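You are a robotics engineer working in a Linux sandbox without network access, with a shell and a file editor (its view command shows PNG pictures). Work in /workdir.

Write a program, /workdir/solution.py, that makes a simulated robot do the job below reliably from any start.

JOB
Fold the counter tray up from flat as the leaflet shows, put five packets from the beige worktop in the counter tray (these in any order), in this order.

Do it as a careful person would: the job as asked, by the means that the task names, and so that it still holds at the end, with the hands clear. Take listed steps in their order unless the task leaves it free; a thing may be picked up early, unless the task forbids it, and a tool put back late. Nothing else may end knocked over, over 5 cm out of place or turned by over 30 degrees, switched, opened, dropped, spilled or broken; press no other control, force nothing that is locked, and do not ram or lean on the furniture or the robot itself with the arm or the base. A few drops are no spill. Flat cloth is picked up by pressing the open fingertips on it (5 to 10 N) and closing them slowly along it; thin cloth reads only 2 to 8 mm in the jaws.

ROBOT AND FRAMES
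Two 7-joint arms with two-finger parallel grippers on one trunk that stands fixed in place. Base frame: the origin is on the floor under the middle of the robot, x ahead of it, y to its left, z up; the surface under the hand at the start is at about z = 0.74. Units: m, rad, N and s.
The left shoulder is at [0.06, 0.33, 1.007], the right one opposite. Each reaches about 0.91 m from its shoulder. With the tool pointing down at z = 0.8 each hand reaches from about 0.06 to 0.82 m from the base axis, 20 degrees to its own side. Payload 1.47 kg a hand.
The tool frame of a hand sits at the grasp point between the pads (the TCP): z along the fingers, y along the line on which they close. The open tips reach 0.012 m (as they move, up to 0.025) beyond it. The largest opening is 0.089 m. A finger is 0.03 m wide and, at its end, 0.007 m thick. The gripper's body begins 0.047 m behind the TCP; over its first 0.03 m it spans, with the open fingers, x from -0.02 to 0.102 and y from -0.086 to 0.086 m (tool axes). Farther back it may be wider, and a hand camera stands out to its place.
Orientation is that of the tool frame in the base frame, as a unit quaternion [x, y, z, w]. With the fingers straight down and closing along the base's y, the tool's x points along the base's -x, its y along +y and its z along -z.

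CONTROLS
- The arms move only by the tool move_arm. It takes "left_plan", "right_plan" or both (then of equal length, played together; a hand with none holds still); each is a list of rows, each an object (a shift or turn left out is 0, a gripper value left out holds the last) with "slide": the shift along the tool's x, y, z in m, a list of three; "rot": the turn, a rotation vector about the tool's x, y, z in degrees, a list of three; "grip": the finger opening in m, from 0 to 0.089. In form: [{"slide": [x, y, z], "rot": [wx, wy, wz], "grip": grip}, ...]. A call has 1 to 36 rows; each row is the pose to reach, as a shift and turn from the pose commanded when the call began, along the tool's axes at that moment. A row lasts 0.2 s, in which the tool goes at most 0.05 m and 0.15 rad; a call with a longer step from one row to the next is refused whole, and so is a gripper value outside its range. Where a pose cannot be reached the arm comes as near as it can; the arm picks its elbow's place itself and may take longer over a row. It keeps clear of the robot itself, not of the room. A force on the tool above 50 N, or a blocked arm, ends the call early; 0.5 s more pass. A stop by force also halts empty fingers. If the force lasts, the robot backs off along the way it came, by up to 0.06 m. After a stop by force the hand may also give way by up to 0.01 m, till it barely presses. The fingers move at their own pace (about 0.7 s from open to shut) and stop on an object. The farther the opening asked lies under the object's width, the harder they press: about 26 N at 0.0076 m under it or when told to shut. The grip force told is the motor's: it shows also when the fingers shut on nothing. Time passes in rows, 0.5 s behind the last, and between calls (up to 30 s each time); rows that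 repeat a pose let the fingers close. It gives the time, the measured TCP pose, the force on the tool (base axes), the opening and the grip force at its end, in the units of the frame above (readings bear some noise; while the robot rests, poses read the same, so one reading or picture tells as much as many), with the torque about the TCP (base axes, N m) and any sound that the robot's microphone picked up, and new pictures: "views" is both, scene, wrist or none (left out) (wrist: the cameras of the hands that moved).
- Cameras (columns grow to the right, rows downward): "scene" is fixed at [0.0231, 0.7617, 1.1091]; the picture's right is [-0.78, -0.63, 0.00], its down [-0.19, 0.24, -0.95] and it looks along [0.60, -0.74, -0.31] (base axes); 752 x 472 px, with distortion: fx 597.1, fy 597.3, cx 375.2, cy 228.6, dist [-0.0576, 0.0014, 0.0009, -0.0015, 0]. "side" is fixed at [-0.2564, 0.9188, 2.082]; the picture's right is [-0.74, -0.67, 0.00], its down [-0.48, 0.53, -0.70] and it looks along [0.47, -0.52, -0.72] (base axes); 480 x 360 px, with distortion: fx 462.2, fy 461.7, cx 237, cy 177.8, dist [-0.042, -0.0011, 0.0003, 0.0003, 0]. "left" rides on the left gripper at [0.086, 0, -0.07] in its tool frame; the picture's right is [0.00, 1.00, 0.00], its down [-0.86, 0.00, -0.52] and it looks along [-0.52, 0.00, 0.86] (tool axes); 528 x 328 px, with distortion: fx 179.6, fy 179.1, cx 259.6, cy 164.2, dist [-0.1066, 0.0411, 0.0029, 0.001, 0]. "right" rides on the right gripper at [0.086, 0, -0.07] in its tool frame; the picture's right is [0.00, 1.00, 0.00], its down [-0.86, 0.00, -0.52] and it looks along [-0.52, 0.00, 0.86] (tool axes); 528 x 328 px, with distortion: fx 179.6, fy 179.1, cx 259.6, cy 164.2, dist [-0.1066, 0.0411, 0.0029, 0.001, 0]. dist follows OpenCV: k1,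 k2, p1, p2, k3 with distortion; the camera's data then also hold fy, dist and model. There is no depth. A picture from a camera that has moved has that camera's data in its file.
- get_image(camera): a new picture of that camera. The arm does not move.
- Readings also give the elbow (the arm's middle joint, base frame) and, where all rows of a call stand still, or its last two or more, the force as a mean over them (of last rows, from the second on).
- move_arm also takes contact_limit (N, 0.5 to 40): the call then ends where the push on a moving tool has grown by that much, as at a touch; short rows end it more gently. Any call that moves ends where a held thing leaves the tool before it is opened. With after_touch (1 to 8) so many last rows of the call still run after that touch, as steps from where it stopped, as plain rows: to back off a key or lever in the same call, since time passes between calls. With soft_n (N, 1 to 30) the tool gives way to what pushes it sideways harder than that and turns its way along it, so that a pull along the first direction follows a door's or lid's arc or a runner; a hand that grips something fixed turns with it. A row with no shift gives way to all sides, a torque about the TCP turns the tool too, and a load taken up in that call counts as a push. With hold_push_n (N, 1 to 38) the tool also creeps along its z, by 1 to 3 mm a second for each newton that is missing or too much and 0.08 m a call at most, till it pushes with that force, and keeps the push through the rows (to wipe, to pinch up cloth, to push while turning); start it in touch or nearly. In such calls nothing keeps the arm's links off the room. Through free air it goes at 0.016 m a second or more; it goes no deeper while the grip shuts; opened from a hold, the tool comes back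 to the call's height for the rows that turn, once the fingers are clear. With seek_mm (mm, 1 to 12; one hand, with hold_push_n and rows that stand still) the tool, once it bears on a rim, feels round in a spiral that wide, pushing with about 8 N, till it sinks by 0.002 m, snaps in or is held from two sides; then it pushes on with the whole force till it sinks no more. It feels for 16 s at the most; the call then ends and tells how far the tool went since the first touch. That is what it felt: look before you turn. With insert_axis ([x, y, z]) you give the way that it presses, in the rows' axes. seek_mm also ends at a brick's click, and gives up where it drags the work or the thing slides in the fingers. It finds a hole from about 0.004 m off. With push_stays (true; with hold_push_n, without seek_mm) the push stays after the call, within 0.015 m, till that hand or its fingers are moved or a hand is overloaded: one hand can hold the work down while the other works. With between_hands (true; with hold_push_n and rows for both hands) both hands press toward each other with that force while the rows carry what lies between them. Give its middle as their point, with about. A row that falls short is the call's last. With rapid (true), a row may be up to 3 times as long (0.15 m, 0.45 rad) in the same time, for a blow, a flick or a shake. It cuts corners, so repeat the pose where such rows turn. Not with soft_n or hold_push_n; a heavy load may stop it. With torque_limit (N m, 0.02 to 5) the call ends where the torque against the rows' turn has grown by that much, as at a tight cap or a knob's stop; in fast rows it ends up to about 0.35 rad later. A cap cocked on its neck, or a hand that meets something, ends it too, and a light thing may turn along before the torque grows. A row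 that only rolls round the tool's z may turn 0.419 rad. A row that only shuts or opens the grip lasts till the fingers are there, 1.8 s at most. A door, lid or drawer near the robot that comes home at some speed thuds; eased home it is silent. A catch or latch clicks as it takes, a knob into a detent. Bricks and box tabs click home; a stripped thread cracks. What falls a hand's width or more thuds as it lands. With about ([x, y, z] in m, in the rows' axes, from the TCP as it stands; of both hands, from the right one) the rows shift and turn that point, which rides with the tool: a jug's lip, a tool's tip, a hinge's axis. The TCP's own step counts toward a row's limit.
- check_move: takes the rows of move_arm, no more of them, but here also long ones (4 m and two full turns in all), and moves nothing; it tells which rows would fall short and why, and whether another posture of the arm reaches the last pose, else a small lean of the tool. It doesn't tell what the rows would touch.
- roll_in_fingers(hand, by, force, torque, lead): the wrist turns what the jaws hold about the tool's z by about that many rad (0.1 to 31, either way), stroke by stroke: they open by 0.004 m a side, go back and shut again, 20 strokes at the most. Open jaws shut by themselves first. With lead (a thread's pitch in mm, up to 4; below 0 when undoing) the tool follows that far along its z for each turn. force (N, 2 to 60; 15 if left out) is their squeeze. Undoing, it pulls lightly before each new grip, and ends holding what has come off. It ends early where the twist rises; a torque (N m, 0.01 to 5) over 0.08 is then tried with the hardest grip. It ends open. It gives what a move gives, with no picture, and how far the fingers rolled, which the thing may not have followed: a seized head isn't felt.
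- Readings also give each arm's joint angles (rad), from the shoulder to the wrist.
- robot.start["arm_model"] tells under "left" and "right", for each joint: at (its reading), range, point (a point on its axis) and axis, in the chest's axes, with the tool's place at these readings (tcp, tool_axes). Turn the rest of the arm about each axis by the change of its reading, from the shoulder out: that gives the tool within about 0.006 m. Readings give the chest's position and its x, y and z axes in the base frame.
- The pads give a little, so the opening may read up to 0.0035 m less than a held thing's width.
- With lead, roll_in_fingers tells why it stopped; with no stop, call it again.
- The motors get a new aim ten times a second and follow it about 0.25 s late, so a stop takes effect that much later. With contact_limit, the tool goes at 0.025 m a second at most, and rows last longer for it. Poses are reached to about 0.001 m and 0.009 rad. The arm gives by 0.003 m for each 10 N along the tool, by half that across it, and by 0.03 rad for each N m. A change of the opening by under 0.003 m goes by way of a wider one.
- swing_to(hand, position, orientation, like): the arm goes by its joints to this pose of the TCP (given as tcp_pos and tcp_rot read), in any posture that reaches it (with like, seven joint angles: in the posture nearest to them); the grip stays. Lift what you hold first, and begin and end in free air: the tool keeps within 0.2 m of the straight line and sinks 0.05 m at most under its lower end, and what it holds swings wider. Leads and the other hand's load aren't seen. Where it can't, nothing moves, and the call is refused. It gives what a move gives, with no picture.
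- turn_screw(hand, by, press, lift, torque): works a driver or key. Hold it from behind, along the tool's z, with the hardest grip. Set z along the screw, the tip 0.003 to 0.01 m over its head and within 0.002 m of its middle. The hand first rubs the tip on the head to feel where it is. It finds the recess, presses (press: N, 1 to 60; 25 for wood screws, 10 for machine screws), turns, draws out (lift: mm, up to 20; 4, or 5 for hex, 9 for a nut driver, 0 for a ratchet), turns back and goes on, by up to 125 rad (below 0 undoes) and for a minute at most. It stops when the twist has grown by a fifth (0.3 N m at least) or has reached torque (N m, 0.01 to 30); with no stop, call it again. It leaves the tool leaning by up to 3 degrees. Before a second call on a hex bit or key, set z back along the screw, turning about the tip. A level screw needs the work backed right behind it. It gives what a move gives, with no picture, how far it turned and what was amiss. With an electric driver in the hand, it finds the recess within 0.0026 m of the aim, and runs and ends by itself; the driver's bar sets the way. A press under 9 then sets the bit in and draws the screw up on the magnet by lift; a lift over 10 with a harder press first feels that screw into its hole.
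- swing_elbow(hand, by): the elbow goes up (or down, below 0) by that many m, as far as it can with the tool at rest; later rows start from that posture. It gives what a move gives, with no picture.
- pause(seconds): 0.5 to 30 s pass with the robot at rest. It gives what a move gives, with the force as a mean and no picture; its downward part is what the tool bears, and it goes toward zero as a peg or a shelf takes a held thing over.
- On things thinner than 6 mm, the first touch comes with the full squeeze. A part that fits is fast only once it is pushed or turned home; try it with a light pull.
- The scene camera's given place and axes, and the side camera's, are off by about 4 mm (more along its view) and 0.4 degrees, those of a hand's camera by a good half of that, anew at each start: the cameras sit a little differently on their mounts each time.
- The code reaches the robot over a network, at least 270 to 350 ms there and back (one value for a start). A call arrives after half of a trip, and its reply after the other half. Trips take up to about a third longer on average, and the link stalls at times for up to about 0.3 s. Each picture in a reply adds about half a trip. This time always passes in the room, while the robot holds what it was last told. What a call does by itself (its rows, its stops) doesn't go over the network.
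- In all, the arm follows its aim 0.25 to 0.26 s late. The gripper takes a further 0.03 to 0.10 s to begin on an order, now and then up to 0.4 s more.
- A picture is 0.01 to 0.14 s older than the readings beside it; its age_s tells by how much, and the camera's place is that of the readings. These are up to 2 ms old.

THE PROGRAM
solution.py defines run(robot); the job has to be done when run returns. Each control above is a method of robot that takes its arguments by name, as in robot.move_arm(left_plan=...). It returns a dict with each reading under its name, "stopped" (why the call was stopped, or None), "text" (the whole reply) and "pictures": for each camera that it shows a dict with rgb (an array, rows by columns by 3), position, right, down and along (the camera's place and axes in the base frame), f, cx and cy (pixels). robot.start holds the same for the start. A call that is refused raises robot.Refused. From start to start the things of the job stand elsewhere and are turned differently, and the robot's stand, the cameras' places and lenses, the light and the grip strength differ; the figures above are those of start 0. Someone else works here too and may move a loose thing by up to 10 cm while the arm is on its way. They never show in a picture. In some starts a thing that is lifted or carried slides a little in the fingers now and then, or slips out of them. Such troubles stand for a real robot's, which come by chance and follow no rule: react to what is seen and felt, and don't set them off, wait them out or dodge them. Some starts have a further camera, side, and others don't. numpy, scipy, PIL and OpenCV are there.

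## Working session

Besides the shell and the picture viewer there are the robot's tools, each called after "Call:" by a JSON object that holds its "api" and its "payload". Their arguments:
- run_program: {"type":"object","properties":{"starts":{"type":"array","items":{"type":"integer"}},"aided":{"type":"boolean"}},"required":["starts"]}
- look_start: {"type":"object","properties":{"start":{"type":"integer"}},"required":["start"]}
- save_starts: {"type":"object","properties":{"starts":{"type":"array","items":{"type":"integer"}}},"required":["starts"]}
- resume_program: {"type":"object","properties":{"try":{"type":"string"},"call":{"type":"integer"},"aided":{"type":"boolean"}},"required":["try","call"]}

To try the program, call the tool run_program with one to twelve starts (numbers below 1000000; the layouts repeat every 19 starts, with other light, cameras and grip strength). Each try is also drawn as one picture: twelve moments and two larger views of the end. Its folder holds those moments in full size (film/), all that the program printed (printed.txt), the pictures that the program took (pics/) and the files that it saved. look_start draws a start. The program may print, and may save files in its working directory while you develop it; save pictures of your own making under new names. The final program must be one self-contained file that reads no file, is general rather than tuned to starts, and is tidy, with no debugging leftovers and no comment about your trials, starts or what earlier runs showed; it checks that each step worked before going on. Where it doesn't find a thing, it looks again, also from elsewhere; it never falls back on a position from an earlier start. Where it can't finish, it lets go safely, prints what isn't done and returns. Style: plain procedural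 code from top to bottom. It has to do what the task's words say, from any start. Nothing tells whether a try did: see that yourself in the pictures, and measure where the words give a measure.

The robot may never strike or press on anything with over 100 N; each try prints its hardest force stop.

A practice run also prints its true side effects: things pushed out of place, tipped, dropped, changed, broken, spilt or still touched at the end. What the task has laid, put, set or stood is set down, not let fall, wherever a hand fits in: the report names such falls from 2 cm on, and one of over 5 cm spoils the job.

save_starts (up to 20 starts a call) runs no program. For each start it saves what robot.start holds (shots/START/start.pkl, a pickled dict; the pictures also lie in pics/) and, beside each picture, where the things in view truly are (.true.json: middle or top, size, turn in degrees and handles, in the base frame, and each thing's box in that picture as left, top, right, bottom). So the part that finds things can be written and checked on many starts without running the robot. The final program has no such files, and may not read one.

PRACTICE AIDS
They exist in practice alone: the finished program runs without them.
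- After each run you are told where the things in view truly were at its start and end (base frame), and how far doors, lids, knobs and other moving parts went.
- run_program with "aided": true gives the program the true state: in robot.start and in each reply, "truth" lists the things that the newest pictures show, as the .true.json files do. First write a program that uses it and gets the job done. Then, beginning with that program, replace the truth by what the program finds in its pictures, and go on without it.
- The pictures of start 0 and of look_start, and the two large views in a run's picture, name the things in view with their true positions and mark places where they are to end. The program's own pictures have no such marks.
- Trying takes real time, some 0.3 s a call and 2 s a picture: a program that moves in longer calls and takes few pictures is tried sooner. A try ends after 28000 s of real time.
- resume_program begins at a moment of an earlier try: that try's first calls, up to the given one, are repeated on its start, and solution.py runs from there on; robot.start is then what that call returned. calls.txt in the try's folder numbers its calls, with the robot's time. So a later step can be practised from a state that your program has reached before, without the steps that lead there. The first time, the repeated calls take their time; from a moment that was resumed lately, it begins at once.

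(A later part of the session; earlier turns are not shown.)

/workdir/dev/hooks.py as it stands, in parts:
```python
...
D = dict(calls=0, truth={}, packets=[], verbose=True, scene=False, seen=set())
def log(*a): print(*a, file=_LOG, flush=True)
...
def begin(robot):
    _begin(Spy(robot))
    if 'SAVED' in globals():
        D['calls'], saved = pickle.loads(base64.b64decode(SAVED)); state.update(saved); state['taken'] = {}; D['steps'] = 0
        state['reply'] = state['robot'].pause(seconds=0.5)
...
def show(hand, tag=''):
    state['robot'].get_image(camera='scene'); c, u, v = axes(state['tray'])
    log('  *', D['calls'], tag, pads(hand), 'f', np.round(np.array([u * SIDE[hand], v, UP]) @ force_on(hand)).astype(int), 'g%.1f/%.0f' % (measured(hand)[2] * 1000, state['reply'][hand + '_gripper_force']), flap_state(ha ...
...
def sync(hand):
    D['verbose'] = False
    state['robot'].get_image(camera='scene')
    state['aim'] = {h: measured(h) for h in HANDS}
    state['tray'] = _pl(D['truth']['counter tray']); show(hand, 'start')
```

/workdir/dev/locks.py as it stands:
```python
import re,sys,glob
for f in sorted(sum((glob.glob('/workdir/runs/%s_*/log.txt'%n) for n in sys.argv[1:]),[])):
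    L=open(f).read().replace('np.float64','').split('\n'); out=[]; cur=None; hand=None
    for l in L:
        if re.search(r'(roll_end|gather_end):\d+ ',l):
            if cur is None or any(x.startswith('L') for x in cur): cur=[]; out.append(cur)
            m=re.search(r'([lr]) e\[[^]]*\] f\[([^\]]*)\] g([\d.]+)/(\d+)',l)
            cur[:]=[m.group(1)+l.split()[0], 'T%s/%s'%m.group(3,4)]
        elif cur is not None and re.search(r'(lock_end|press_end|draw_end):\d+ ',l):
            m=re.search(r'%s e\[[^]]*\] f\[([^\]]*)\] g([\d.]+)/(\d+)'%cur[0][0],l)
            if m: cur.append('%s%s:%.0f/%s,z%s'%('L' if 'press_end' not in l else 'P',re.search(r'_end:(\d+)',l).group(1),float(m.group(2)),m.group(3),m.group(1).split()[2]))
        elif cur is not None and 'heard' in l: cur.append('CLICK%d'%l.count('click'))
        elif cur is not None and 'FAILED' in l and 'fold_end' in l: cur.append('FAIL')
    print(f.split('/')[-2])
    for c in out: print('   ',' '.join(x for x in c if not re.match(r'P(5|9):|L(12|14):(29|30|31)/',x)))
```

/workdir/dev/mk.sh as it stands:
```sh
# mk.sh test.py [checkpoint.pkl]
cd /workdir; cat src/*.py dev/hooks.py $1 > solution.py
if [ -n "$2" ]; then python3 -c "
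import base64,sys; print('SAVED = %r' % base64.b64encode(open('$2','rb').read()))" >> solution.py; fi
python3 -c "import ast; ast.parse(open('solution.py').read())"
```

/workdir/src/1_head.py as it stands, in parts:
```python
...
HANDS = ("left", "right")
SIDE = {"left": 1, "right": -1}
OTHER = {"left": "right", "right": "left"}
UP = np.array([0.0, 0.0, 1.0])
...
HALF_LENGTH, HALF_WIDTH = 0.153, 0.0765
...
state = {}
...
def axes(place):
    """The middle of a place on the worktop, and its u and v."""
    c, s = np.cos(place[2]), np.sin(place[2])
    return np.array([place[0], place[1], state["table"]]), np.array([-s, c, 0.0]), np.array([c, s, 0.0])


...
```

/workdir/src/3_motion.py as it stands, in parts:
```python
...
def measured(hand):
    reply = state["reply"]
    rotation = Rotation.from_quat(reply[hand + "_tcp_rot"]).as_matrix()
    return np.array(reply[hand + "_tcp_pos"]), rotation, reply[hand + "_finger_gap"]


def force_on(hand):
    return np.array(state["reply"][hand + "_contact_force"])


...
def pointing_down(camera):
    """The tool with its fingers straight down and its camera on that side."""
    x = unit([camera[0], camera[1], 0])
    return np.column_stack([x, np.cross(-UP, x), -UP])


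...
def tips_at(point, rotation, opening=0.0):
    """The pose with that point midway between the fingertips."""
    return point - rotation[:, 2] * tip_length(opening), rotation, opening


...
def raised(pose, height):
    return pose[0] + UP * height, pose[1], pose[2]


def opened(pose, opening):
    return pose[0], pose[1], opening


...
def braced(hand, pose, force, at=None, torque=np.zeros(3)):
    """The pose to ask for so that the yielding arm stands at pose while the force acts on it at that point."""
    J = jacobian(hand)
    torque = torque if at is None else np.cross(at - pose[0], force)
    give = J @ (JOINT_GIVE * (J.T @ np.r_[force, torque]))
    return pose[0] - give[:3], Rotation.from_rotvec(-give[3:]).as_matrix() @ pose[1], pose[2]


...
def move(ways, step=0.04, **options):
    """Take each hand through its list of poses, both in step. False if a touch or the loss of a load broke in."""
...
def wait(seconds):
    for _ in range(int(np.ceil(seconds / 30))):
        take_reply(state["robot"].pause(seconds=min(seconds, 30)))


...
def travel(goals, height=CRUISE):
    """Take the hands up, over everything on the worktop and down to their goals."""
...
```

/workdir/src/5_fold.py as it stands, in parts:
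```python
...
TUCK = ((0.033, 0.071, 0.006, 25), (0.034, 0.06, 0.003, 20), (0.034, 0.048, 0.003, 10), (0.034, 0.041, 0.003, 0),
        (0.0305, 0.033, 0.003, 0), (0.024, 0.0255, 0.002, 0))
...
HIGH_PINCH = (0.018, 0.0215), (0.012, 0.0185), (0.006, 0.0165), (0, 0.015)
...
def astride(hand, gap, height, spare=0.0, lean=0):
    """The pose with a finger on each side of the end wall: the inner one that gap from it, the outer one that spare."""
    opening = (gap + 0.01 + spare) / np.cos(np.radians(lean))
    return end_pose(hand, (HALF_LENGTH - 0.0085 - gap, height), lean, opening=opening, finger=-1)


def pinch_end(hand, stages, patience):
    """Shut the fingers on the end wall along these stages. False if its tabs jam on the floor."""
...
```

```bash
cd /workdir; cat runs/116_start59/log.txt | cut -c1-220; python3 dev/locks.py 108 110 | cut -c1-200
```

```text
  * 196 start in(116,74) out(172,59) lean 15 f [1 0 3] g58.4/1 F 91 27 42 edge(103,78) E 91 91 tilt 0 z -0.5 tray [0. 0. 0.]
  * 200 pinched in(145,17) out(155,17) lean -0 f [-1 -1  7] g9.3/22 F 90 70 110 edge(146,8) E 90 90 tilt 0 z -0.5 tray [1. 2. 0.]
  * 203 down in(145,4) out(154,4) lean -0 f [ 4 -2 22] g9.3/15 F 90 71 109 edge(146,7) E 90 90 tilt 0 z -0.5 tray [0. 2. 0.]
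  * 205 eased in(145,4) out(154,4) lean -1 f [0 0 0] g9.3/15 F 90 72 109 edge(146,7) E 90 90 tilt 0 z 0.5 tray [1. 3. 0.]
  * 207 open in(135,4) out(165,5) lean -1 f [ 0 -1  0] g29.7/0 F 90 70 109 edge(145,8) E 90 90 tilt 0 z -0.5 tray [1. 3. 0.]
  * 209 up in(134,83) out(164,84) lean -1 f [0 0 0] g29.7/0 F 90 70 109 edge(145,8) E 90 90 tilt 0 z -0.5 tray [1. 3. 0.]
  * 215 pressed in(151,79) out(151,79) lean 0 f [0 1 0] g0.0/23 F 52 50 62 edge(137,64) E 89 86 tilt 0 z -0.5 tray [0. 5. 0.]
0
108_start28
    l228 T58.0/1 L6:36/0,z1 L9:9/23,z3 L16:18/0,z0 CLICK2 L18:30/0,z0 L21:30/0,z0 P7:0/23,z10 P8:0/23,z26
    r278 T58.1/1 L6:36/1,z0 L9:9/28,z0 L16:16/2,z0 L18:30/2,z-1 L9:9/27,z0 L16:18/0,z0 CLICK2 L18:30/0,z0 L21:30/0,z-1 P7:0/23,z15 P8:0/23,z25
108_start47
    l332 T58.5/2 L6:37/1,z3 L9:9/23,z2 L16:17/0,z0 CLICK2 L18:30/0,z0 L21:30/0,z-1 P7:0/22,z8 P8:0/22,z26
    r382 T57.6/0 L6:36/0,z1 L9:3/25,z0 FAIL
    r446 T57.3/0 L6:36/0,z0 L9:3/26,z0 FAIL FAIL FAIL FAIL FAIL
108_start51
    l225 T57.8/1 L6:36/1,z2 L9:9/16,z0 L16:18/0,z-1 CLICK2 L18:29/0,z-1 L21:29/0,z-1 P7:0/19,z13 P8:0/19,z26
    r273 T58.3/1 L6:36/1,z2 L9:9/18,z1 L16:18/0,z0 CLICK2 L18:30/0,z0 L21:30/0,z0 P7:0/21,z14 P8:0/20,z27
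108_start56
    l258 T58.6/1 L6:36/1,z1 L9:9/19,z0 L16:18/0,z0 L18:29/0,z0 CLICK2 L9:9/28,z-1 L16:18/0,z0 L18:30/0,z0 L21:30/0,z-1 P7:0/22,z14 P8:0/22,z25
    r315 T58.4/0 L6:36/1,z1 L9:9/23,z2 L16:18/0,z0 CLICK2 L18:30/0,z0 L21:30/0,z-1 P7:0/22,z13 P8:0/22,z28
108_start61
    l264 T58.4/2 L6:35/0,z2 L9:9/24,z4 L16:18/0,z0 CLICK2 L18:30/0,z0 L21:30/0,z-1 P7:0/22,z11 P8:0/23,z27
    r312 T58.0/1 L6:36/1,z2 L9:9/20,z0 L16:18/0,z0 CLICK2 L18:30/0,z0 L21:30/0,z1 P7:0/22,z12 P8:0/22,z26
108_start64
    l233 T57.7/1 L6:37/2,z0 L9:9/21,z0 L16:19/1,z-1 L18:30/0,z0 L9:9/19,z0 L16:18/0,z-1 CLICK2 L18:30/0,z0 L21:30/0,z-1 P7:0/22,z14 P8:0/22,z26
    r288 T58.3/0 L6:36/1,z2 L9:9/28,z1 L16:18/0,z0 CLICK2 L18:30/0,z0 L21:30/0,z-1 P7:0/22,z15 P8:0/22,z27
110_start47
    l244 T58.1/1 L6:37/1,z2 L9:41/24,z3 FAIL
    l284 T58.3/0 L6:36/1,z0 L9:9/28,z0 L16:17/2,z-1 L18:30/0,z0 L9:10/28,z0 L16:18/0,z0 L18:30/0,z0 L9:9/26,z0 L16:17/0,z0 L18:30/0,z-1 L21:30/0,z0 P7:0/22,z7 CLICK2 P8:0/22,z25
    r346 T57.6/1 L6:35/1,z3 L9:9/27,z0 L16:18/0,z0 CLICK2 L18:30/0,z0 L21:30/0,z0 P7:0/23,z14 P8:0/22,z25
110_start57
    l267 T58.4/1 L6:37/2,z1 L9:9/25,z0 L16:18/0,z0 CLICK2 L18:30/0,z0 L21:30/0,z0 P7:0/22,z17 P8:0/22,z25
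    r319 T58.1/0 L6:36/1,z1 L9:9/21,z2 L16:18/0,z0 CLICK2 L18:30/0,z0 L21:30/0,z0 P7:0/22,z14 P8:0/22,z26
110_start58
    l274 T58.2/0 L6:36/1,z3 L9:18/16,z0 L16:18/0,z0 CLICK2 L18:30/0,z0 L21:30/0,z0 P7:0/16,z14 P8:0/16,z26
    r323 T57.7/1 L6:36/1,z3 L9:22/16,z4 CLICK2 L16:18/0,z1 L18:30/0,z0 L21:30/0,z-1 P7:0/14,z12 P8:0/14,z26
110_start59
    l225 T58.3/1 L6:36/1,z2 L9:9/27,z0 L16:19/2,z0 L18:30/1,z0 L9:9/28,z-1 L16:18/2,z-1 L18:31/1,z0 L9:9/28,z0 L16:19/1,z0 L18:31/1,z0 L21:34/10,z0 P7:9/20,z-1 P8:9/20,z26 FAIL
    l281 T58.4/1 L6:36/1,z1 L9:9/27,z0 L16:18/1,z0 L18:30/1,z1 L9:9/25,z0 L16:18/2,z-1 L18:31/1,z-1 L9:9/20,z0 L16:18/2,z-1 L18:31/1,z0 L21:30/2,z0 P7:9/28,z-2 P8:9/28,z25 FAIL
    l371 T58.1/1 L6:36/1,z1 L9:9/28,z0 L16:18/2,z0 L18:31/1,z0 L9:10/26,z0 L16:18/2,z0 L18:30/1,z1 L9:10/26,z0 L16:18/1,z0 L18:31/1,z-1 L21:29/2,z-1 P7:9/28,z1 P8:9/28,z25 FAIL
    l448 T58.5/0 L6:36/1,z0 L9:9/27,z0 L16:18/2,z-1 L18:31/1,z1 L9:9/27,z0 L16:18/1,z0 L18:30/1,z0 L9:9/26,z0 L16:18/1,z-1 L18:31/1,z0 L21:30/1,z-1 P7:9/28,z-1 P8:9/28,z26 FAIL
    l522 T58.0/1 L6:36/1,z0 L9:9/18,z1 L16:18/2,z0 L18:31/1,z0 L9:9/28,z0 L16:18/2,z0 L18:31/1,z1 L9:9/27,z0 L16:18/2,z0 L18:31/0,z0 L21:30/1,z-1 P7:9/28,z0 P8:9/28,z26 FAIL
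    l597 T58.0/1 L6:35/0,z0 L9:9/26,z0 L16:16/2,z0 L18:30/1,z0 L9:9/27,z1 L16:18/2,z0 L18:31/1,z0 L9:9/27,z1 L16:18/2,z0 L18:31/1,z1 L21:28/2,z0 P7:9/20,z0 P8:9/21,z23 FAIL
110_start60
    l227 T58.0/1 L6:37/1,z1 L9:9/22,z0 L16:18/0,z0 CLICK2 L18:30/0,z0 L21:30/0,z0 P7:0/23,z17 P8:0/23,z25
    r274 T58.4/1 L6:37/2,z1 L9:9/27,z3 CLICK2 L16:18/0,z0 L18:30/0,z0 L21:30/0,z0 P7:0/23,z13 P8:0/23,z27
110_start62
110_start63
    l267 T58.2/1 L6:36/1,z0 L9:9/13,z0 L16:18/0,z0 L18:30/0,z0 L9:9/21,z0 L16:17/0,z0 CLICK2 L18:30/0,z0 L21:30/0,z0 P7:0/22,z14 P8:0/22,z26
    r323 T58.1/1 L6:36/1,z3 L9:9/24,z4 L16:18/0,z0 CLICK2 L18:30/0,z1 L21:30/0,z0 P7:0/23,z12 P8:0/23,z27
110_start65
    l228 T58.7/1 L6:36/1,z3 L9:9/21,z6 L16:19/0,z1 CLICK2 L18:30/0,z0 L21:30/0,z-1 P7:0/22,z9 P8:0/22,z26
    r276 T58.0/1 L6:37/2,z1 L9:9/23,z0 L16:18/1,z-1 L18:31/0,z0 L9:9/23,z0 L16:17/0,z0 CLICK2 L18:30/0,z0 L21:30/0,z0 P7:0/22,z11 P8:0/22,z28
110_start66
    l229 T58.6/1 L6:37/1,z3 L9:9/19,z5 L16:18/0,z1 CLICK2 L18:30/0,z0 L21:30/0,z0 P7:0/22,z10 P8:0/23,z26
    r281 T57.9/1 L6:36/1,z1 L9:9/27,z0 L16:18/0,z0 CLICK2 L18:30/0,z1 L21:30/0,z-1 P7:0/22,z17 P8:0/23,z26
110_start67
    l197 T58.5/1 L6:36/1,z2 L9:9/20,z5 L16:18/0,z-1 CLICK2 L18:29/0,z1 L21:29/0,z-1 P7:0/21,z9 P8:0/20,z26
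    r246 T58.3/1 L6:37/1,z2 L9:9/25,z0 L16:18/0,z0 CLICK2 L18:29/0,z1 L21:29/0,z0 P7:0/21,z14 P8:0/21,z25
```

```bash
cd /workdir; cat > dev/t.py <<'EOF'
D['dump'] = False
def run(robot):
    begin(robot)
    hand = [h for h in HANDS if measured(h)[2] > 0.03][0]; sync(hand)
    high = astride(hand, *HIGH_PINCH[-1])
    move({hand: [astride(hand, *stage) for stage in TUCK]}, 0.004)
    move({OTHER[hand]: [raised(opened(measured(OTHER[hand]), 0), height) for height in (0.005, 0.08)]})
    pinch_end(hand, HIGH_PINCH, 1); show(hand, 'pinched')
    G = 0.004
    move({hand: [opened(high, G)] * 2})
    move({hand: [opened(raised(high, -0.021), G)] * 4}, 0.002); show(hand, 'down')
    move({hand: [opened(braced(hand, measured(hand), np.zeros(3)), G)]}); show(hand, 'eased')
    move({hand: [opened(state["aim"][hand], 0.03)] * 2}); show(hand, 'open')
    move({hand: [raised(opened(state["aim"][hand], 0.03), 0.08)]}); show(hand, 'up')
    wait(3); show(hand, 'waited')
    c, u, v = axes(state["tray"])
    top = tips_at(c + u * SIDE[hand] * (HALF_LENGTH - 0.006) + UP * 0.056, pointing_down(v))
    travel({hand: raised(top, 0.03)}); show(hand, 'over')
    move({hand: [raised(top, 0.03)] * 3 + [raised(top, 0.008)]}); show(hand, 'near')
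    for d in (0.004, 0.002, 0, -0.002, -0.004, -0.006, -0.008, -0.010, -0.012):
        move({hand: [raised(top, d)]}, 0.003); show(hand, 'press %.0f' % (d * 1000))
        if force_on(hand)[2] > 35: break
    log(state['clicks'])
EOF
sh dev/mk.sh dev/t.py runs/110_start59/cp_193.pkl
```

```text
(no output)
```

Call:
{"api": "resume_program", "payload": {"try": "110_start59", "call": 225, "aided": true}}

```text
start 59: the program ran to its end; ended at 508 s after 40 calls; force stops 0; side effects: counter tray right side is still touched; counter tray right inner is still touched; picture: runs/117_start59/film.png
truly, at the start (base frame, m): counter tray middle [0.56, -0.008, 0.741], turned 95.0 degrees; packet middle [0.716, 0.296, 0.76], turned -57.0 degrees; counter tray inside top [0.556, -0.009, 0.743], turned 95.0 degrees; packet middle [0.473, -0.378, 0.76], turned -61.0 degrees; packet middle [0.702, -0.295, 0.76], turned -93.0 degrees; packet middle [0.569, 0.354, 0.76], turned -82.0 degrees; packet middle [0.458, 0.342, 0.76], turned -96.0 degrees; counter tray right inner wall middle [0.541, 0.23, 0.741], turned to 0.0 degrees (shut 90.0, open 0.0); counter tray right wall top middle [0.543, 0.201, 0.741], turned to 0.0 degrees (shut 90.0, open 0.0); counter tray left back ear middle [0.474, -0.2, 0.741], turned to 0.0 degrees (shut 90.0, open 0.0); counter tray right outer wall middle [0.546, 0.171, 0.741], turned to 0.0 degrees (shut 90.0, open 0.0); counter tray right front ear middle [0.647, 0.184, 0.741], turned to 0.0 degrees (shut 90.0, open 0.0); counter tray right back ear middle [0.444, 0.167, 0.741], turned to 0.0 degrees (shut 90.0, open 0.0); counter tray left outer wall middle [0.575, -0.188, 0.741], turned to 0.0 degrees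 (shut 90.0, open 0.0); counter tray left wall top middle [0.578, -0.217, 0.741], turned to 0.0 degrees (shut 90.0, open 0.0); counter tray left inner wall middle [0.58, -0.247, 0.741], turned to 0.0 degrees (shut 90.0, open 0.0)
truly, at the end (base frame, m): counter tray middle [0.51, 0.006, 0.777], turned 102.0 degrees; packet middle [0.431, 0.387, 0.76], turned -95.0 degrees; counter tray inside top [0.506, 0.005, 0.779], turned 102.0 degrees; packet middle [0.473, -0.378, 0.76], turned -61.0 degrees; packet middle [0.702, -0.295, 0.76], turned -93.0 degrees; packet middle [0.569, 0.354, 0.76], turned -82.0 degrees; packet middle [0.716, 0.296, 0.76], turned -57.0 degrees; counter tray right outer wall middle [0.479, 0.155, 0.806], turned to 90.4 degrees (shut 90.0, open 0.0); counter tray right inner wall middle [0.48, 0.149, 0.809], turned to 117.7 degrees (shut 90.0, open 0.0); counter tray right wall top middle [0.48, 0.152, 0.834], turned to 62.0 degrees (shut 90.0, open 0.0); counter tray right front ear middle [0.523, 0.161, 0.808], turned to 89.9 degrees (shut 90.0, open 0.0); counter tray right back ear middle [0.436, 0.143, 0.808], turned to 89.9 degrees (shut 90.0, open 0.0); counter tray left back ear middle [0.497, -0.151, 0.804], turned to 88.8 degrees (shut 90.0, open 0.0); counter tray left front ear middle [0.585, -0.132, 0.804], turned to 89.4 degrees (shut 90.0, open 0.0); counter tray left outer wall middle [0.547, -0.17, 0.775], turned to 0.6 degrees (shut 90.0, open 0.0); counter tray back wall middle [0.432, -0.011, 0.804], turned to 84.3 degrees (shut 90.0, open 0.0)
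truly, parts that move: counter tray right inner wall turns from 90 (shut) to 0 (open) degrees: 0 at the start, 0 to 118.5 on the way, 117.7 at the end; counter tray right wall top turns from 90 (shut) to 0 (open) degrees: 0 at the start, 0 to 67.6 on the way, 62 at the end; counter tray left back ear turns from 90 (shut) to 0 (open) degrees: 0 at the start, 0 to 89.6 on the way, 88.8 at the end; counter tray right outer wall turns from 90 (shut) to 0 (open) degrees: 0 at the start, 0 to 90.6 on the way, 90.4 at the end; counter tray right front ear turns from 90 (shut) to 0 (open) degrees: 0 at the start, 0 to 92 on the way, 89.9 at the end; counter tray right back ear turns from 90 (shut) to 0 (open) degrees: 0 at the start, 0 to 92 on the way, 89.9 at the end; counter tray left outer wall turns from 90 (shut) to 0 (open) degrees: 0 at the start, 0 to 1.1 on the way, 0.6 at the end; counter tray left wall top turns from 90 (shut) to 0 (open) degrees: 0 at the start, 0 to 0.4 on the way, 0.4 at the end
```

```bash
cd /workdir; cat runs/117_start59/log.txt | cut -c1-220
```

```text
  * 196 start in(116,74) out(172,59) lean 15 f [1 0 3] g58.4/1 F 91 27 42 edge(103,78) E 91 91 tilt 0 z -0.5 tray [0. 0. 0.]
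  * 200 pinched in(146,14) out(155,15) lean -0 f [1 0 3] g9.0/28 F 90 66 114 edge(146,8) E 90 90 tilt 0 z 0.5 tray [1. 1. 0.]
  * 203 down in(145,3) out(154,3) lean -0 f [ 4 -2 24] g9.0/15 F 90 67 113 edge(146,8) E 90 90 tilt 0 z -0.5 tray [1. 1. 0.]
  * 205 eased in(145,3) out(154,3) lean -1 f [1 0 1] g9.0/15 F 90 68 112 edge(146,8) E 90 90 tilt 0 z 0.5 tray [1. 1. 0.]
  * 207 open in(126,3) out(156,4) lean -1 f [ 0 -1  0] g29.8/1 F 88 56 100 edge(128,14) E 89 89 tilt 0 z -0.5 tray [ 3. -7.  0.]
  * 209 up in(122,82) out(152,83) lean -1 f [1 0 0] g30.2/2 F 88 52 103 edge(127,15) E 89 89 tilt 11 z 49.5 tray [  5. -11.   0.]
  * 211 waited in(121,82) out(152,82) lean -1 f [ 0  0 -1] g30.2/2 F 88 52 103 edge(127,15) E 89 89 tilt 11 z 49.5 tray [  5. -11.   0.]
  * 213 over in(146,84) out(155,84) lean -1 f [ 0  0 -2] g9.3/28 F 90 61 118 edge(146,8) E 90 90 tilt 2 z 74.5 tray [3. 4. 0.]
  * 215 near in(144,62) out(154,62) lean -1 f [0 0 0] g9.3/28 F 90 62 118 edge(147,8) E 90 90 tilt 1 z 55.5 tray [3. 3. 0.]
  * 217 press 4 in(145,58) out(154,58) lean -1 f [0 0 0] g9.3/27 F 90 62 118 edge(146,8) E 90 90 tilt 1 z 51.5 tray [3. 3. 0.]
  * 219 press 2 in(145,56) out(155,57) lean -1 f [1 0 0] g9.3/28 F 90 62 118 edge(146,8) E 90 90 tilt 1 z 49.5 tray [2. 4. 0.]
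  * 221 press 0 in(145,54) out(154,54) lean -1 f [0 0 1] g9.3/28 F 90 62 118 edge(146,8) E 90 90 tilt 1 z 47.5 tray [3. 3. 0.]
  * 223 press -2 in(145,52) out(154,53) lean -1 f [0 0 0] g9.3/28 F 90 62 118 edge(146,8) E 90 90 tilt 1 z 45.5 tray [2. 3. 0.]
  * 225 press -4 in(145,50) out(155,50) lean -1 f [1 1 0] g9.3/28 F 90 62 118 edge(146,8) E 90 90 tilt 1 z 43.5 tray [2. 3. 0.]
  * 227 press -6 in(146,48) out(155,48) lean -1 f [0 0 1] g9.3/27 F 90 62 118 edge(146,8) E 90 90 tilt 1 z 41.5 tray [2. 3. 0.]
  * 229 press -8 in(145,46) out(155,46) lean -1 f [0 0 0] g9.3/28 F 90 62 118 edge(146,8) E 90 90 tilt 1 z 39.5 tray [2. 3. 0.]
  * 231 press -10 in(146,43) out(155,43) lean -1 f [-1  0  0] g9.3/28 F 90 62 118 edge(147,8) E 90 90 tilt 1 z 37.5 tray [2. 3. 0.]
  * 233 press -12 in(145,42) out(155,42) lean -1 f [1 0 0] g9.3/28 F 90 62 118 edge(147,8) E 90 90 tilt 1 z 35.5 tray [1. 3. 0.]
0
```

```bash
cd /workdir; cat > dev/t.py <<'EOF'
D['dump'] = False
def run(robot):
    begin(robot)
    hand = [h for h in HANDS if measured(h)[2] > 0.03][0]; sync(hand)
    high = astride(hand, *HIGH_PINCH[-1])
    move({hand: [astride(hand, *stage) for stage in TUCK]}, 0.004)
    pinch_end(hand, HIGH_PINCH, 1); show(hand, 'pinched')
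    move({hand: [opened(measured(hand), 0.018)] * 2 + [astride(hand, 0.006, 0.046, 0.002)]}, 0.005); show(hand, 'up')
    G = 0.004
    top = opened(astride(hand, 0, 0.046), G)
    move({hand: [top] * 3}); show(hand, 'shut')
    for d in (0.006, 0.012, 0.018, 0.024, 0.030, 0.036, 0.042):
        move({hand: [raised(top, -d)] * 2}, 0.002); show(hand, 'down %.0f' % (d * 1000))
        if force_on(hand)[2] > 37 or state['clicks'] > 1: break
    log(state['clicks'])
EOF
sh dev/mk.sh dev/t.py runs/110_start59/cp_193.pkl
```

```text
(no output)
```

Call:
{"api": "resume_program", "payload": {"try": "110_start59", "call": 225, "aided": true}}

```text
start 59: the program crashed; ended at 488 s after 17 calls; force stops 1, the hardest at 50 N; side effects: counter tray is still touched; counter tray right side is still touched; counter tray right inner is still touched; picture: runs/118_start59/film.png
truly, at the start (base frame, m): counter tray middle [0.56, -0.008, 0.741], turned 95.0 degrees; packet middle [0.716, 0.296, 0.76], turned -57.0 degrees; counter tray inside top [0.556, -0.009, 0.743], turned 95.0 degrees; packet middle [0.473, -0.378, 0.76], turned -61.0 degrees; packet middle [0.702, -0.295, 0.76], turned -93.0 degrees; packet middle [0.569, 0.354, 0.76], turned -82.0 degrees; packet middle [0.458, 0.342, 0.76], turned -96.0 degrees; counter tray right inner wall middle [0.541, 0.23, 0.741], turned to 0.0 degrees (shut 90.0, open 0.0); counter tray right wall top middle [0.543, 0.201, 0.741], turned to 0.0 degrees (shut 90.0, open 0.0); counter tray left back ear middle [0.474, -0.2, 0.741], turned to 0.0 degrees (shut 90.0, open 0.0); counter tray right outer wall middle [0.546, 0.171, 0.741], turned to 0.0 degrees (shut 90.0, open 0.0); counter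 tray right front ear middle [0.647, 0.184, 0.741], turned to 0.0 degrees (shut 90.0, open 0.0); counter tray right back ear middle [0.444, 0.167, 0.741], turned to 0.0 degrees (shut 90.0, open 0.0); counter tray left outer wall middle [0.575, -0.188, 0.741], turned to 0.0 degrees (shut 90.0, open 0.0); counter tray left wall top middle [0.578, -0.217, 0.741], turned to 0.0 degrees (shut 90.0, open 0.0); counter tray left inner wall middle [0.58, -0.247, 0.741], turned to 0.0 degrees (shut 90.0, open 0.0)
truly, at the end (base frame, m): counter tray middle [0.511, 0.009, 0.741], turned 102.0 degrees; packet middle [0.431, 0.387, 0.76], turned -95.0 degrees; counter tray inside top [0.507, 0.008, 0.743], turned 102.0 degrees; packet middle [0.473, -0.378, 0.76], turned -61.0 degrees; packet middle [0.702, -0.295, 0.76], turned -93.0 degrees; packet middle [0.569, 0.354, 0.76], turned -82.0 degrees; packet middle [0.716, 0.296, 0.76], turned -57.0 degrees; counter tray right wall top middle [0.48, 0.156, 0.796], turned to 60.9 degrees (shut 90.0, open 0.0); counter tray right inner wall middle [0.48, 0.153, 0.772], turned to 118.6 degrees (shut 90.0, open 0.0); counter tray right outer wall middle [0.479, 0.159, 0.768], turned to 90.5 degrees (shut 90.0, open 0.0); counter tray right front ear middle [0.524, 0.165, 0.77], turned to 90.0 degrees (shut 90.0, open 0.0); counter tray right back ear middle [0.436, 0.146, 0.77], turned to 90.0 degrees (shut 90.0, open 0.0); counter tray left back ear middle [0.499, -0.147, 0.77], turned to 89.5 degrees (shut 90.0, open 0.0); counter tray left front ear middle [0.586, -0.128, 0.77], turned to 90.1 degrees (shut 90.0, open 0.0); counter tray left outer wall middle [0.549, -0.167, 0.742], turned to 0.2 degrees (shut 90.0, open 0.0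); counter tray left wall top middle [0.555, -0.196, 0.742], turned to -0.0 degrees (shut 90.0, open 0.0)
truly, parts that move: counter tray right inner wall turns from 90 (shut) to 0 (open) degrees: 0 at the start, 0 to 122.7 on the way, 118.6 at the end; counter tray right wall top turns from 90 (shut) to 0 (open) degrees: 0 at the start, 0 to 68.4 on the way, 60.9 at the end; counter tray left back ear turns from 90 (shut) to 0 (open) degrees: 0 at the start, 0 to 89.6 on the way, 89.5 at the end; counter tray right outer wall turns from 90 (shut) to 0 (open) degrees: 0 at the start, 0 to 90.6 on the way, 90.5 at the end; counter tray right front ear turns from 90 (shut) to 0 (open) degrees: 0 at the start, 0 to 92 on the way, 90 at the end; counter tray right back ear turns from 90 (shut) to 0 (open) degrees: 0 at the start, 0 to 92 on the way, 90 at the end; counter tray left outer wall turns from 90 (shut) to 0 (open) degrees: 0 at the start, 0 to 0.2 on the way, 0.2 at the end; counter tray left wall top turns from 90 (shut) to 0 (open) degrees: 0 at the start, 0 to 0 on the way, -0 at the end
Traceback (most recent call last):
  File "solution.py", line 1505, in run
    move({hand: [raised(top, -d)] * 2}, 0.002); show(hand, 'down %.0f' % (d * 1000))
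    ~~~~^^^^^^^^^^^^^^^^^^^^^^^^^^^^^^^^^^^^^^
  File "solution.py", line 1401, in move
    try: return _move(ways, step, **options)
                ~~~~~^^^^^^^^^^^^^^^^^^^^^^^
  File "solution.py", line 529, in move
    raise Failed(stopped)
<run_path>.Failed: stopped in row 4 (left hand): the force on the tool passed its limit at 50 N (the readings are from after the stop); the commanded pose is now the measured one
```

```bash
cd /workdir; cat runs/118_start59/log.txt | cut -c1-220
```

```text
  * 196 start in(116,74) out(172,59) lean 15 f [1 0 3] g58.4/1 F 91 27 42 edge(103,78) E 91 91 tilt 0 z -0.5 tray [0. 0. 0.]
  * 199 pinched in(145,16) out(154,16) lean -1 f [-1  1  7] g9.1/28 F 90 68 112 edge(146,8) E 90 90 tilt 0 z -0.5 tray [0. 0. 0.]
  * 201 up in(138,46) out(158,46) lean -1 f [2 0 3] g20.1/4 F 86 48 91 edge(116,24) E 89 89 tilt 0 z -0.5 tray [ 0. -1.  0.]
  * 203 shut in(145,46) out(154,47) lean -1 f [2 2 3] g9.5/18 F 90 48 123 edge(140,10) E 90 90 tilt 0 z -0.5 tray [ 0. -1.  0.]
  * 205 down 6 in(145,46) out(154,46) lean -1 f [ 6  0 16] g9.5/17 F 90 50 123 edge(141,10) E 90 90 tilt 0 z -0.5 tray [ 0. -1.  0.]
  * 207 down 12 in(145,44) out(154,44) lean -1 f [10 -3 26] g9.2/16 F 90 60 119 edge(146,9) E 90 90 tilt 0 z -0.5 tray [ 0. -1.  0.]
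  * 209 down 18 in(145,39) out(154,39) lean -1 f [10 -2 26] g9.2/17 F 90 61 119 edge(146,8) E 90 90 tilt 0 z -0.5 tray [ 0. -1.  0.]
      STOP 210 stopped in row 4 (left hand): the force on the tool passed its limit at 50 N (the readings are from after the stop); the commanded
```

```bash
cd /workdir; cat > dev/t.py <<'EOF'
D['dump'] = False
def run(robot):
    begin(robot)
    hand = [h for h in HANDS if measured(h)[2] > 0.03][0]; sync(hand)
    high = astride(hand, *HIGH_PINCH[-1])
    move({hand: [astride(hand, *stage) for stage in TUCK]}, 0.004)
    move({OTHER[hand]: [raised(opened(measured(OTHER[hand]), 0), height) for height in (0.005, 0.08)]})
    pinch_end(hand, HIGH_PINCH, 1); show(hand, 'pinched')
    G = 0.0
    for d in (0.008, 0.012, 0.014, 0.016, 0.018, 0.020, 0.022, 0.024, 0.026, 0.028):
        move({hand: [opened(raised(high, -d), G)]}, 0.002 if d < 0.01 else 0.0002); show(hand, 'down %.0f t %.0f' % (d * 1000, state['reply']['time']))
        if force_on(hand)[2] > 41 or state['clicks'] > 1: break
    log(state['clicks'])
EOF
sh dev/mk.sh dev/t.py runs/110_start59/cp_193.pkl
```

```text
(no output)
```

Call:
{"api": "resume_program", "payload": {"try": "110_start59", "call": 225, "aided": true}}

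```text
start 59: the program ran to its end; ended at 493 s after 17 calls; force stops 0; side effects: counter tray right side is still touched; counter tray right inner is still touched; picture: runs/119_start59/film.png
truly, at the start (base frame, m): counter tray middle [0.56, -0.008, 0.741], turned 95.0 degrees; packet middle [0.716, 0.296, 0.76], turned -57.0 degrees; counter tray inside top [0.556, -0.009, 0.743], turned 95.0 degrees; packet middle [0.473, -0.378, 0.76], turned -61.0 degrees; packet middle [0.702, -0.295, 0.76], turned -93.0 degrees; packet middle [0.569, 0.354, 0.76], turned -82.0 degrees; packet middle [0.458, 0.342, 0.76], turned -96.0 degrees; counter tray right inner wall middle [0.541, 0.23, 0.741], turned to 0.0 degrees (shut 90.0, open 0.0); counter tray right wall top middle [0.543, 0.201, 0.741], turned to 0.0 degrees (shut 90.0, open 0.0); counter tray left back ear middle [0.474, -0.2, 0.741], turned to 0.0 degrees (shut 90.0, open 0.0); counter tray right outer wall middle [0.546, 0.171, 0.741], turned to 0.0 degrees (shut 90.0, open 0.0); counter tray right front ear middle [0.647, 0.184, 0.741], turned to 0.0 degrees (shut 90.0, open 0.0); counter tray right back ear middle [0.444, 0.167, 0.741], turned to 0.0 degrees (shut 90.0, open 0.0); counter tray left outer wall middle [0.575, -0.188, 0.741], turned to 0.0 degrees (shut 90.0, open 0.0); counter tray left wall top middle [0.578, -0.217, 0.741], turned to 0.0 degrees (shut 90.0, open 0.0); counter tray left inner wall middle [0.58, -0.247, 0.741], turned to 0.0 degrees (shut 90.0, open 0.0)
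truly, at the end (base frame, m): counter tray middle [0.511, 0.006, 0.741], turned 102.0 degrees; packet middle [0.431, 0.387, 0.76], turned -95.0 degrees; counter tray inside top [0.507, 0.006, 0.743], turned 102.0 degrees; packet middle [0.473, -0.378, 0.76], turned -61.0 degrees; packet middle [0.702, -0.295, 0.76], turned -93.0 degrees; packet middle [0.569, 0.354, 0.76], turned -82.0 degrees; packet middle [0.716, 0.296, 0.76], turned -57.0 degrees; counter tray right inner wall middle [0.481, 0.15, 0.77], turned to 108.6 degrees (shut 90.0, open 0.0); counter tray right outer wall middle [0.48, 0.156, 0.768], turned to 90.5 degrees (shut 90.0, open 0.0); counter tray right wall top middle [0.481, 0.153, 0.796], turned to 71.6 degrees (shut 90.0, open 0.0); counter tray right front ear middle [0.524, 0.162, 0.77], turned to 90.0 degrees (shut 90.0, open 0.0); counter tray right back ear middle [0.437, 0.144, 0.77], turned to 90.0 degrees (shut 90.0, open 0.0); counter tray left back ear middle [0.498, -0.15, 0.77], turned to 89.3 degrees (shut 90.0, open 0.0); counter tray left front ear middle [0.585, -0.131, 0.77], turned to 89.9 degrees (shut 90.0, open 0.0); counter tray left outer wall middle [0.547, -0.17, 0.742], turned to 0.0 degrees (shut 90.0, open 0.0); counter tray back wall middle [0.434, -0.01, 0.768], turned to 84.4 degrees (shut 90.0, open 0.0)
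truly, parts that move: counter tray right inner wall turns from 90 (shut) to 0 (open) degrees: 0 at the start, 0 to 115.4 on the way, 108.6 at the end; counter tray right wall top turns from 90 (shut) to 0 (open) degrees: 0 at the start, 0 to 71.6 on the way, 71.6 at the end; counter tray left back ear turns from 90 (shut) to 0 (open) degrees: 0 at the start, 0 to 89.6 on the way, 89.3 at the end; counter tray right outer wall turns from 90 (shut) to 0 (open) degrees: 0 at the start, 0 to 90.6 on the way, 90.5 at the end; counter tray right front ear turns from 90 (shut) to 0 (open) degrees: 0 at the start, 0 to 91.7 on the way, 90 at the end; counter tray right back ear turns from 90 (shut) to 0 (open) degrees: 0 at the start, 0 to 91.7 on the way, 90 at the end; counter tray left outer wall turns from 90 (shut) to 0 (open) degrees: 0 at the start, 0 to 0 on the way, 0 at the end; counter tray left wall top turns from 90 (shut) to 0 (open) degrees: 0 at the start, 0 to 0 on the way, -0 at the end
```

```bash
cd /workdir; cat runs/119_start59/log.txt | cut -c1-220
```

```text
  * 196 start in(116,74) out(172,59) lean 15 f [1 0 3] g58.4/1 F 91 27 42 edge(103,78) E 91 91 tilt 0 z -0.5 tray [0. 0. 0.]
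  * 200 pinched in(146,17) out(155,17) lean -0 f [ 0 -2  8] g9.3/28 F 90 64 115 edge(146,8) E 90 90 tilt 0 z -0.5 tray [1. 2. 0.]
  * 202 down 8 t 478 in(146,17) out(155,17) lean -0 f [ 4 -4 22] g9.3/27 F 90 64 115 edge(146,8) E 90 90 tilt 0 z -0.5 tray [1. 2. 0.]
  * 204 down 12 t 483 in(145,16) out(155,17) lean -0 f [ 7 -6 31] g9.3/28 F 90 65 115 edge(146,8) E 90 90 tilt 0 z -0.5 tray [1. 2. 0.]
  * 206 down 14 t 486 in(145,16) out(155,16) lean -0 f [ 7 -5 35] g9.3/27 F 90 66 114 edge(146,8) E 90 90 tilt 0 z -0.5 tray [0. 2. 0.]
  * 208 down 16 t 490 in(145,16) out(154,16) lean -0 f [11 -8 40] g9.3/28 F 90 68 112 edge(146,8) E 90 90 tilt 0 z -0.5 tray [0. 2. 0.]
  * 210 down 18 t 493 in(146,15) out(155,15) lean -0 f [ 9 -7 42] g9.3/28 F 90 71 109 edge(146,7) E 90 90 tilt 0 z -0.5 tray [0. 3. 0.]
0
```

```bash
cd /workdir; cat > dev/t.py <<'EOF'
D['dump'] = False
def run(robot):
    begin(robot)
    hand = [h for h in HANDS if measured(h)[2] > 0.03][0]; sync(hand)
    for st in ((0.033, 0.071, 0.006, 25), (0.02, 0.068, 0.003, 30), (0.008, 0.065, 0.002, 35), (0.008, 0.06, 0.002, 35), (0.008, 0.055, 0.002, 32), (0.008, 0.05, 0.002, 29),
               (0.008, 0.045, 0.002, 26), (0.008, 0.04, 0.002, 23), (0.008, 0.035, 0.002, 20), (0.008, 0.03, 0.002, 15)):
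        move({hand: [astride(hand, *st)]}, 0.003); show(hand, str(st))
        if force_on(hand)[2] > 38: break
    move({hand: [astride(hand, *TUCK[-1])]}, 0.004); show(hand, 'back')
    high = astride(hand, *HIGH_PINCH[-1])
    move({OTHER[hand]: [raised(opened(measured(OTHER[hand]), 0), height) for height in (0.005, 0.08)]})
    pinch_end(hand, HIGH_PINCH, 1); show(hand, 'pinched')
    move({hand: [opened(high, 0.004)] * 2 + [opened(raised(high, -0.02), 0.004)] * 3}, 0.001); show(hand, 'down')
    log(state['clicks'])
EOF
sh dev/mk.sh dev/t.py runs/110_start59/cp_193.pkl
```

```text
(no output)
```

Call:
{"api": "resume_program", "payload": {"try": "110_start59", "call": 225, "aided": true}}

```text
start 59: the program ran to its end; ended at 509 s after 35 calls; force stops 0; side effects: counter tray right side is still touched; counter tray right inner is still touched; picture: runs/120_start59/film.png
truly, at the start (base frame, m): counter tray middle [0.56, -0.008, 0.741], turned 95.0 degrees; packet middle [0.716, 0.296, 0.76], turned -57.0 degrees; counter tray inside top [0.556, -0.009, 0.743], turned 95.0 degrees; packet middle [0.473, -0.378, 0.76], turned -61.0 degrees; packet middle [0.702, -0.295, 0.76], turned -93.0 degrees; packet middle [0.569, 0.354, 0.76], turned -82.0 degrees; packet middle [0.458, 0.342, 0.76], turned -96.0 degrees; counter tray right inner wall middle [0.541, 0.23, 0.741], turned to 0.0 degrees (shut 90.0, open 0.0); counter tray right wall top middle [0.543, 0.201, 0.741], turned to 0.0 degrees (shut 90.0, open 0.0); counter tray left back ear middle [0.474, -0.2, 0.741], turned to 0.0 degrees (shut 90.0, open 0.0); counter tray right outer wall middle [0.546, 0.171, 0.741], turned to 0.0 degrees (shut 90.0, open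 0.0); counter tray right front ear middle [0.647, 0.184, 0.741], turned to 0.0 degrees (shut 90.0, open 0.0); counter tray right back ear middle [0.444, 0.167, 0.741], turned to 0.0 degrees (shut 90.0, open 0.0); counter tray left outer wall middle [0.575, -0.188, 0.741], turned to 0.0 degrees (shut 90.0, open 0.0); counter tray left wall top middle [0.578, -0.217, 0.741], turned to 0.0 degrees (shut 90.0, open 0.0); counter tray left inner wall middle [0.58, -0.247, 0.741], turned to 0.0 degrees (shut 90.0, open 0.0)
truly, at the end (base frame, m): counter tray middle [0.511, 0.009, 0.741], turned 101.0 degrees; packet middle [0.431, 0.387, 0.76], turned -95.0 degrees; counter tray inside top [0.507, 0.008, 0.743], turned 101.0 degrees; packet middle [0.473, -0.378, 0.76], turned -61.0 degrees; packet middle [0.702, -0.295, 0.76], turned -93.0 degrees; packet middle [0.569, 0.354, 0.76], turned -82.0 degrees; packet middle [0.716, 0.296, 0.76], turned -57.0 degrees; counter tray right inner wall middle [0.483, 0.146, 0.77], turned to 78.3 degrees (shut 90.0, open 0.0); counter tray right wall top middle [0.481, 0.157, 0.795], turned to 85.8 degrees (shut 90.0, open 0.0); counter tray right outer wall middle [0.481, 0.16, 0.768], turned to 89.2 degrees (shut 90.0, open 0.0); counter tray right front ear middle [0.524, 0.165, 0.769], turned to 89.6 degrees (shut 90.0, open 0.0); counter tray right back ear middle [0.438, 0.148, 0.769], turned to 89.6 degrees (shut 90.0, open 0.0); counter tray left front ear middle [0.584, -0.129, 0.769], turned to 89.9 degrees (shut 90.0, open 0.0); counter tray left back ear middle [0.497, -0.147, 0.769], turned to 89.3 degrees (shut 90.0, open 0.0); counter tray left outer wall middle [0.546, -0.167, 0.742], turned to 0.1 degrees (shut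 90.0, open 0.0); counter tray front wall middle [0.588, 0.024, 0.768], turned to 85.9 degrees (shut 90.0, open 0.0)
truly, parts that move: counter tray right inner wall turns from 90 (shut) to 0 (open) degrees: 0 at the start, 0 to 78.3 on the way, 78.3 at the end; counter tray right wall top turns from 90 (shut) to 0 (open) degrees: 0 at the start, 0 to 95.5 on the way, 85.8 at the end; counter tray left back ear turns from 90 (shut) to 0 (open) degrees: 0 at the start, 0 to 89.6 on the way, 89.3 at the end; counter tray right outer wall turns from 90 (shut) to 0 (open) degrees: 0 at the start, 0 to 91.2 on the way, 89.2 at the end; counter tray right front ear turns from 90 (shut) to 0 (open) degrees: 0 at the start, 0 to 96.4 on the way, 89.6 at the end; counter tray right back ear turns from 90 (shut) to 0 (open) degrees: 0 at the start, 0 to 95.7 on the way, 89.6 at the end; counter tray left outer wall turns from 90 (shut) to 0 (open) degrees: 0 at the start, 0 to 0.1 on the way, 0.1 at the end; counter tray left wall top turns from 90 (shut) to 0 (open) degrees: 0 at the start, 0 to 0 on the way, -0 at the end
```

```bash
cd /workdir; cat runs/120_start59/log.txt | cut -c1-220
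```

```text
  * 196 start in(116,74) out(172,59) lean 15 f [1 0 3] g58.4/1 F 91 27 42 edge(103,78) E 91 91 tilt 0 z -0.5 tray [0. 0. 0.]
  * 198 (0.033, 0.071, 0.006, 25) in(111,71) out(160,48) lean 25 f [ 0 -2  3] g53.5/0 F 91 31 44 edge(100,73) E 96 96 tilt 0 z -0.5 tray [0. 0. 0.]
  * 200 (0.02, 0.068, 0.003, 30) in(123,69) out(157,50) lean 30 f [-2  1  4] g39.0/2 F 86 31 48 edge(106,74) E 91 89 tilt 0 z -0.5 tray [0. 0. 0.]
  * 202 (0.008, 0.065, 0.002, 35) in(136,67) out(158,51) lean 35 f [0 0 4] g27.9/2 F 88 29 43 edge(105,78) E 91 89 tilt 0 z -0.5 tray [0. 0. 0.]
  * 204 (0.008, 0.06, 0.002, 35) in(135,63) out(156,48) lean 35 f [-1 -1  8] g25.7/3 F 87 35 50 edge(103,68) E 91 89 tilt 0 z -0.5 tray [0. 0. 0.]
      STOP 205 stopped in row 2 (left hand): the held thing left the tool; the commanded pose is now the measured one
  * 207 (0.008, 0.055, 0.002, 32) in(134,58) out(154,46) lean 32 f [ 0 -1  6] g23.8/3 F 89 42 54 edge(100,55) E 91 91 tilt 0 z -0.5 tray [0. 0. 0.]
  * 209 (0.008, 0.05, 0.002, 29) in(134,53) out(155,41) lean 29 f [0 0 6] g23.8/1 F 89 56 55 edge(102,42) E 91 92 tilt 0 z -0.5 tray [0. 0. 0.]
  * 211 (0.008, 0.045, 0.002, 26) in(134,48) out(155,38) lean 26 f [ 0 -1  7] g23.6/3 F 89 69 56 edge(106,30) E 91 91 tilt 0 z -0.5 tray [0. 0. 0.]
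      STOP 212 stopped in row 2 (left hand): the held thing left the tool; the commanded pose is now the measured one
      STOP 213 stopped in row 2 (left hand): the held thing left the tool; the commanded pose is now the measured one
      STOP 214 stopped in row 1 (left hand): the held thing left the tool; the commanded pose is now the measured one
  * 216 (0.008, 0.04, 0.002, 23) in(134,43) out(155,34) lean 23 f [-2 -1  4] g22.7/3 F 87 86 49 edge(112,22) E 89 89 tilt 0 z -0.5 tray [0. 0. 0.]
  * 218 (0.008, 0.035, 0.002, 20) in(134,37) out(155,30) lean 20 f [-2 -1  6] g22.3/3 F 88 92 54 edge(118,15) E 90 90 tilt 0 z -0.5 tray [0. 0. 0.]
  * 220 (0.008, 0.03, 0.002, 15) in(134,33) out(155,28) lean 15 f [-1  0  5] g21.8/2 F 89 96 59 edge(125,10) E 90 90 tilt 0 z -0.5 tray [0. 0. 0.]
  * 222 back in(120,25) out(156,25) lean 0 f [2 0 2] g36.5/1 F 88 92 46 edge(114,19) E 89 89 tilt 0 z -0.5 tray [0. 0. 0.]
  * 226 pinched in(135,22) out(155,21) lean 1 f [-1 -1 12] g19.7/22 F 89 91 71 edge(131,8) E 90 90 tilt 0 z -0.5 tray [ 1. -1.  1.]
  * 228 down in(135,16) out(155,16) lean 1 f [ 8 -6 44] g20.6/24 F 89 86 78 edge(133,8) E 90 90 tilt 0 z -0.5 tray [0. 0. 1.]
0
```

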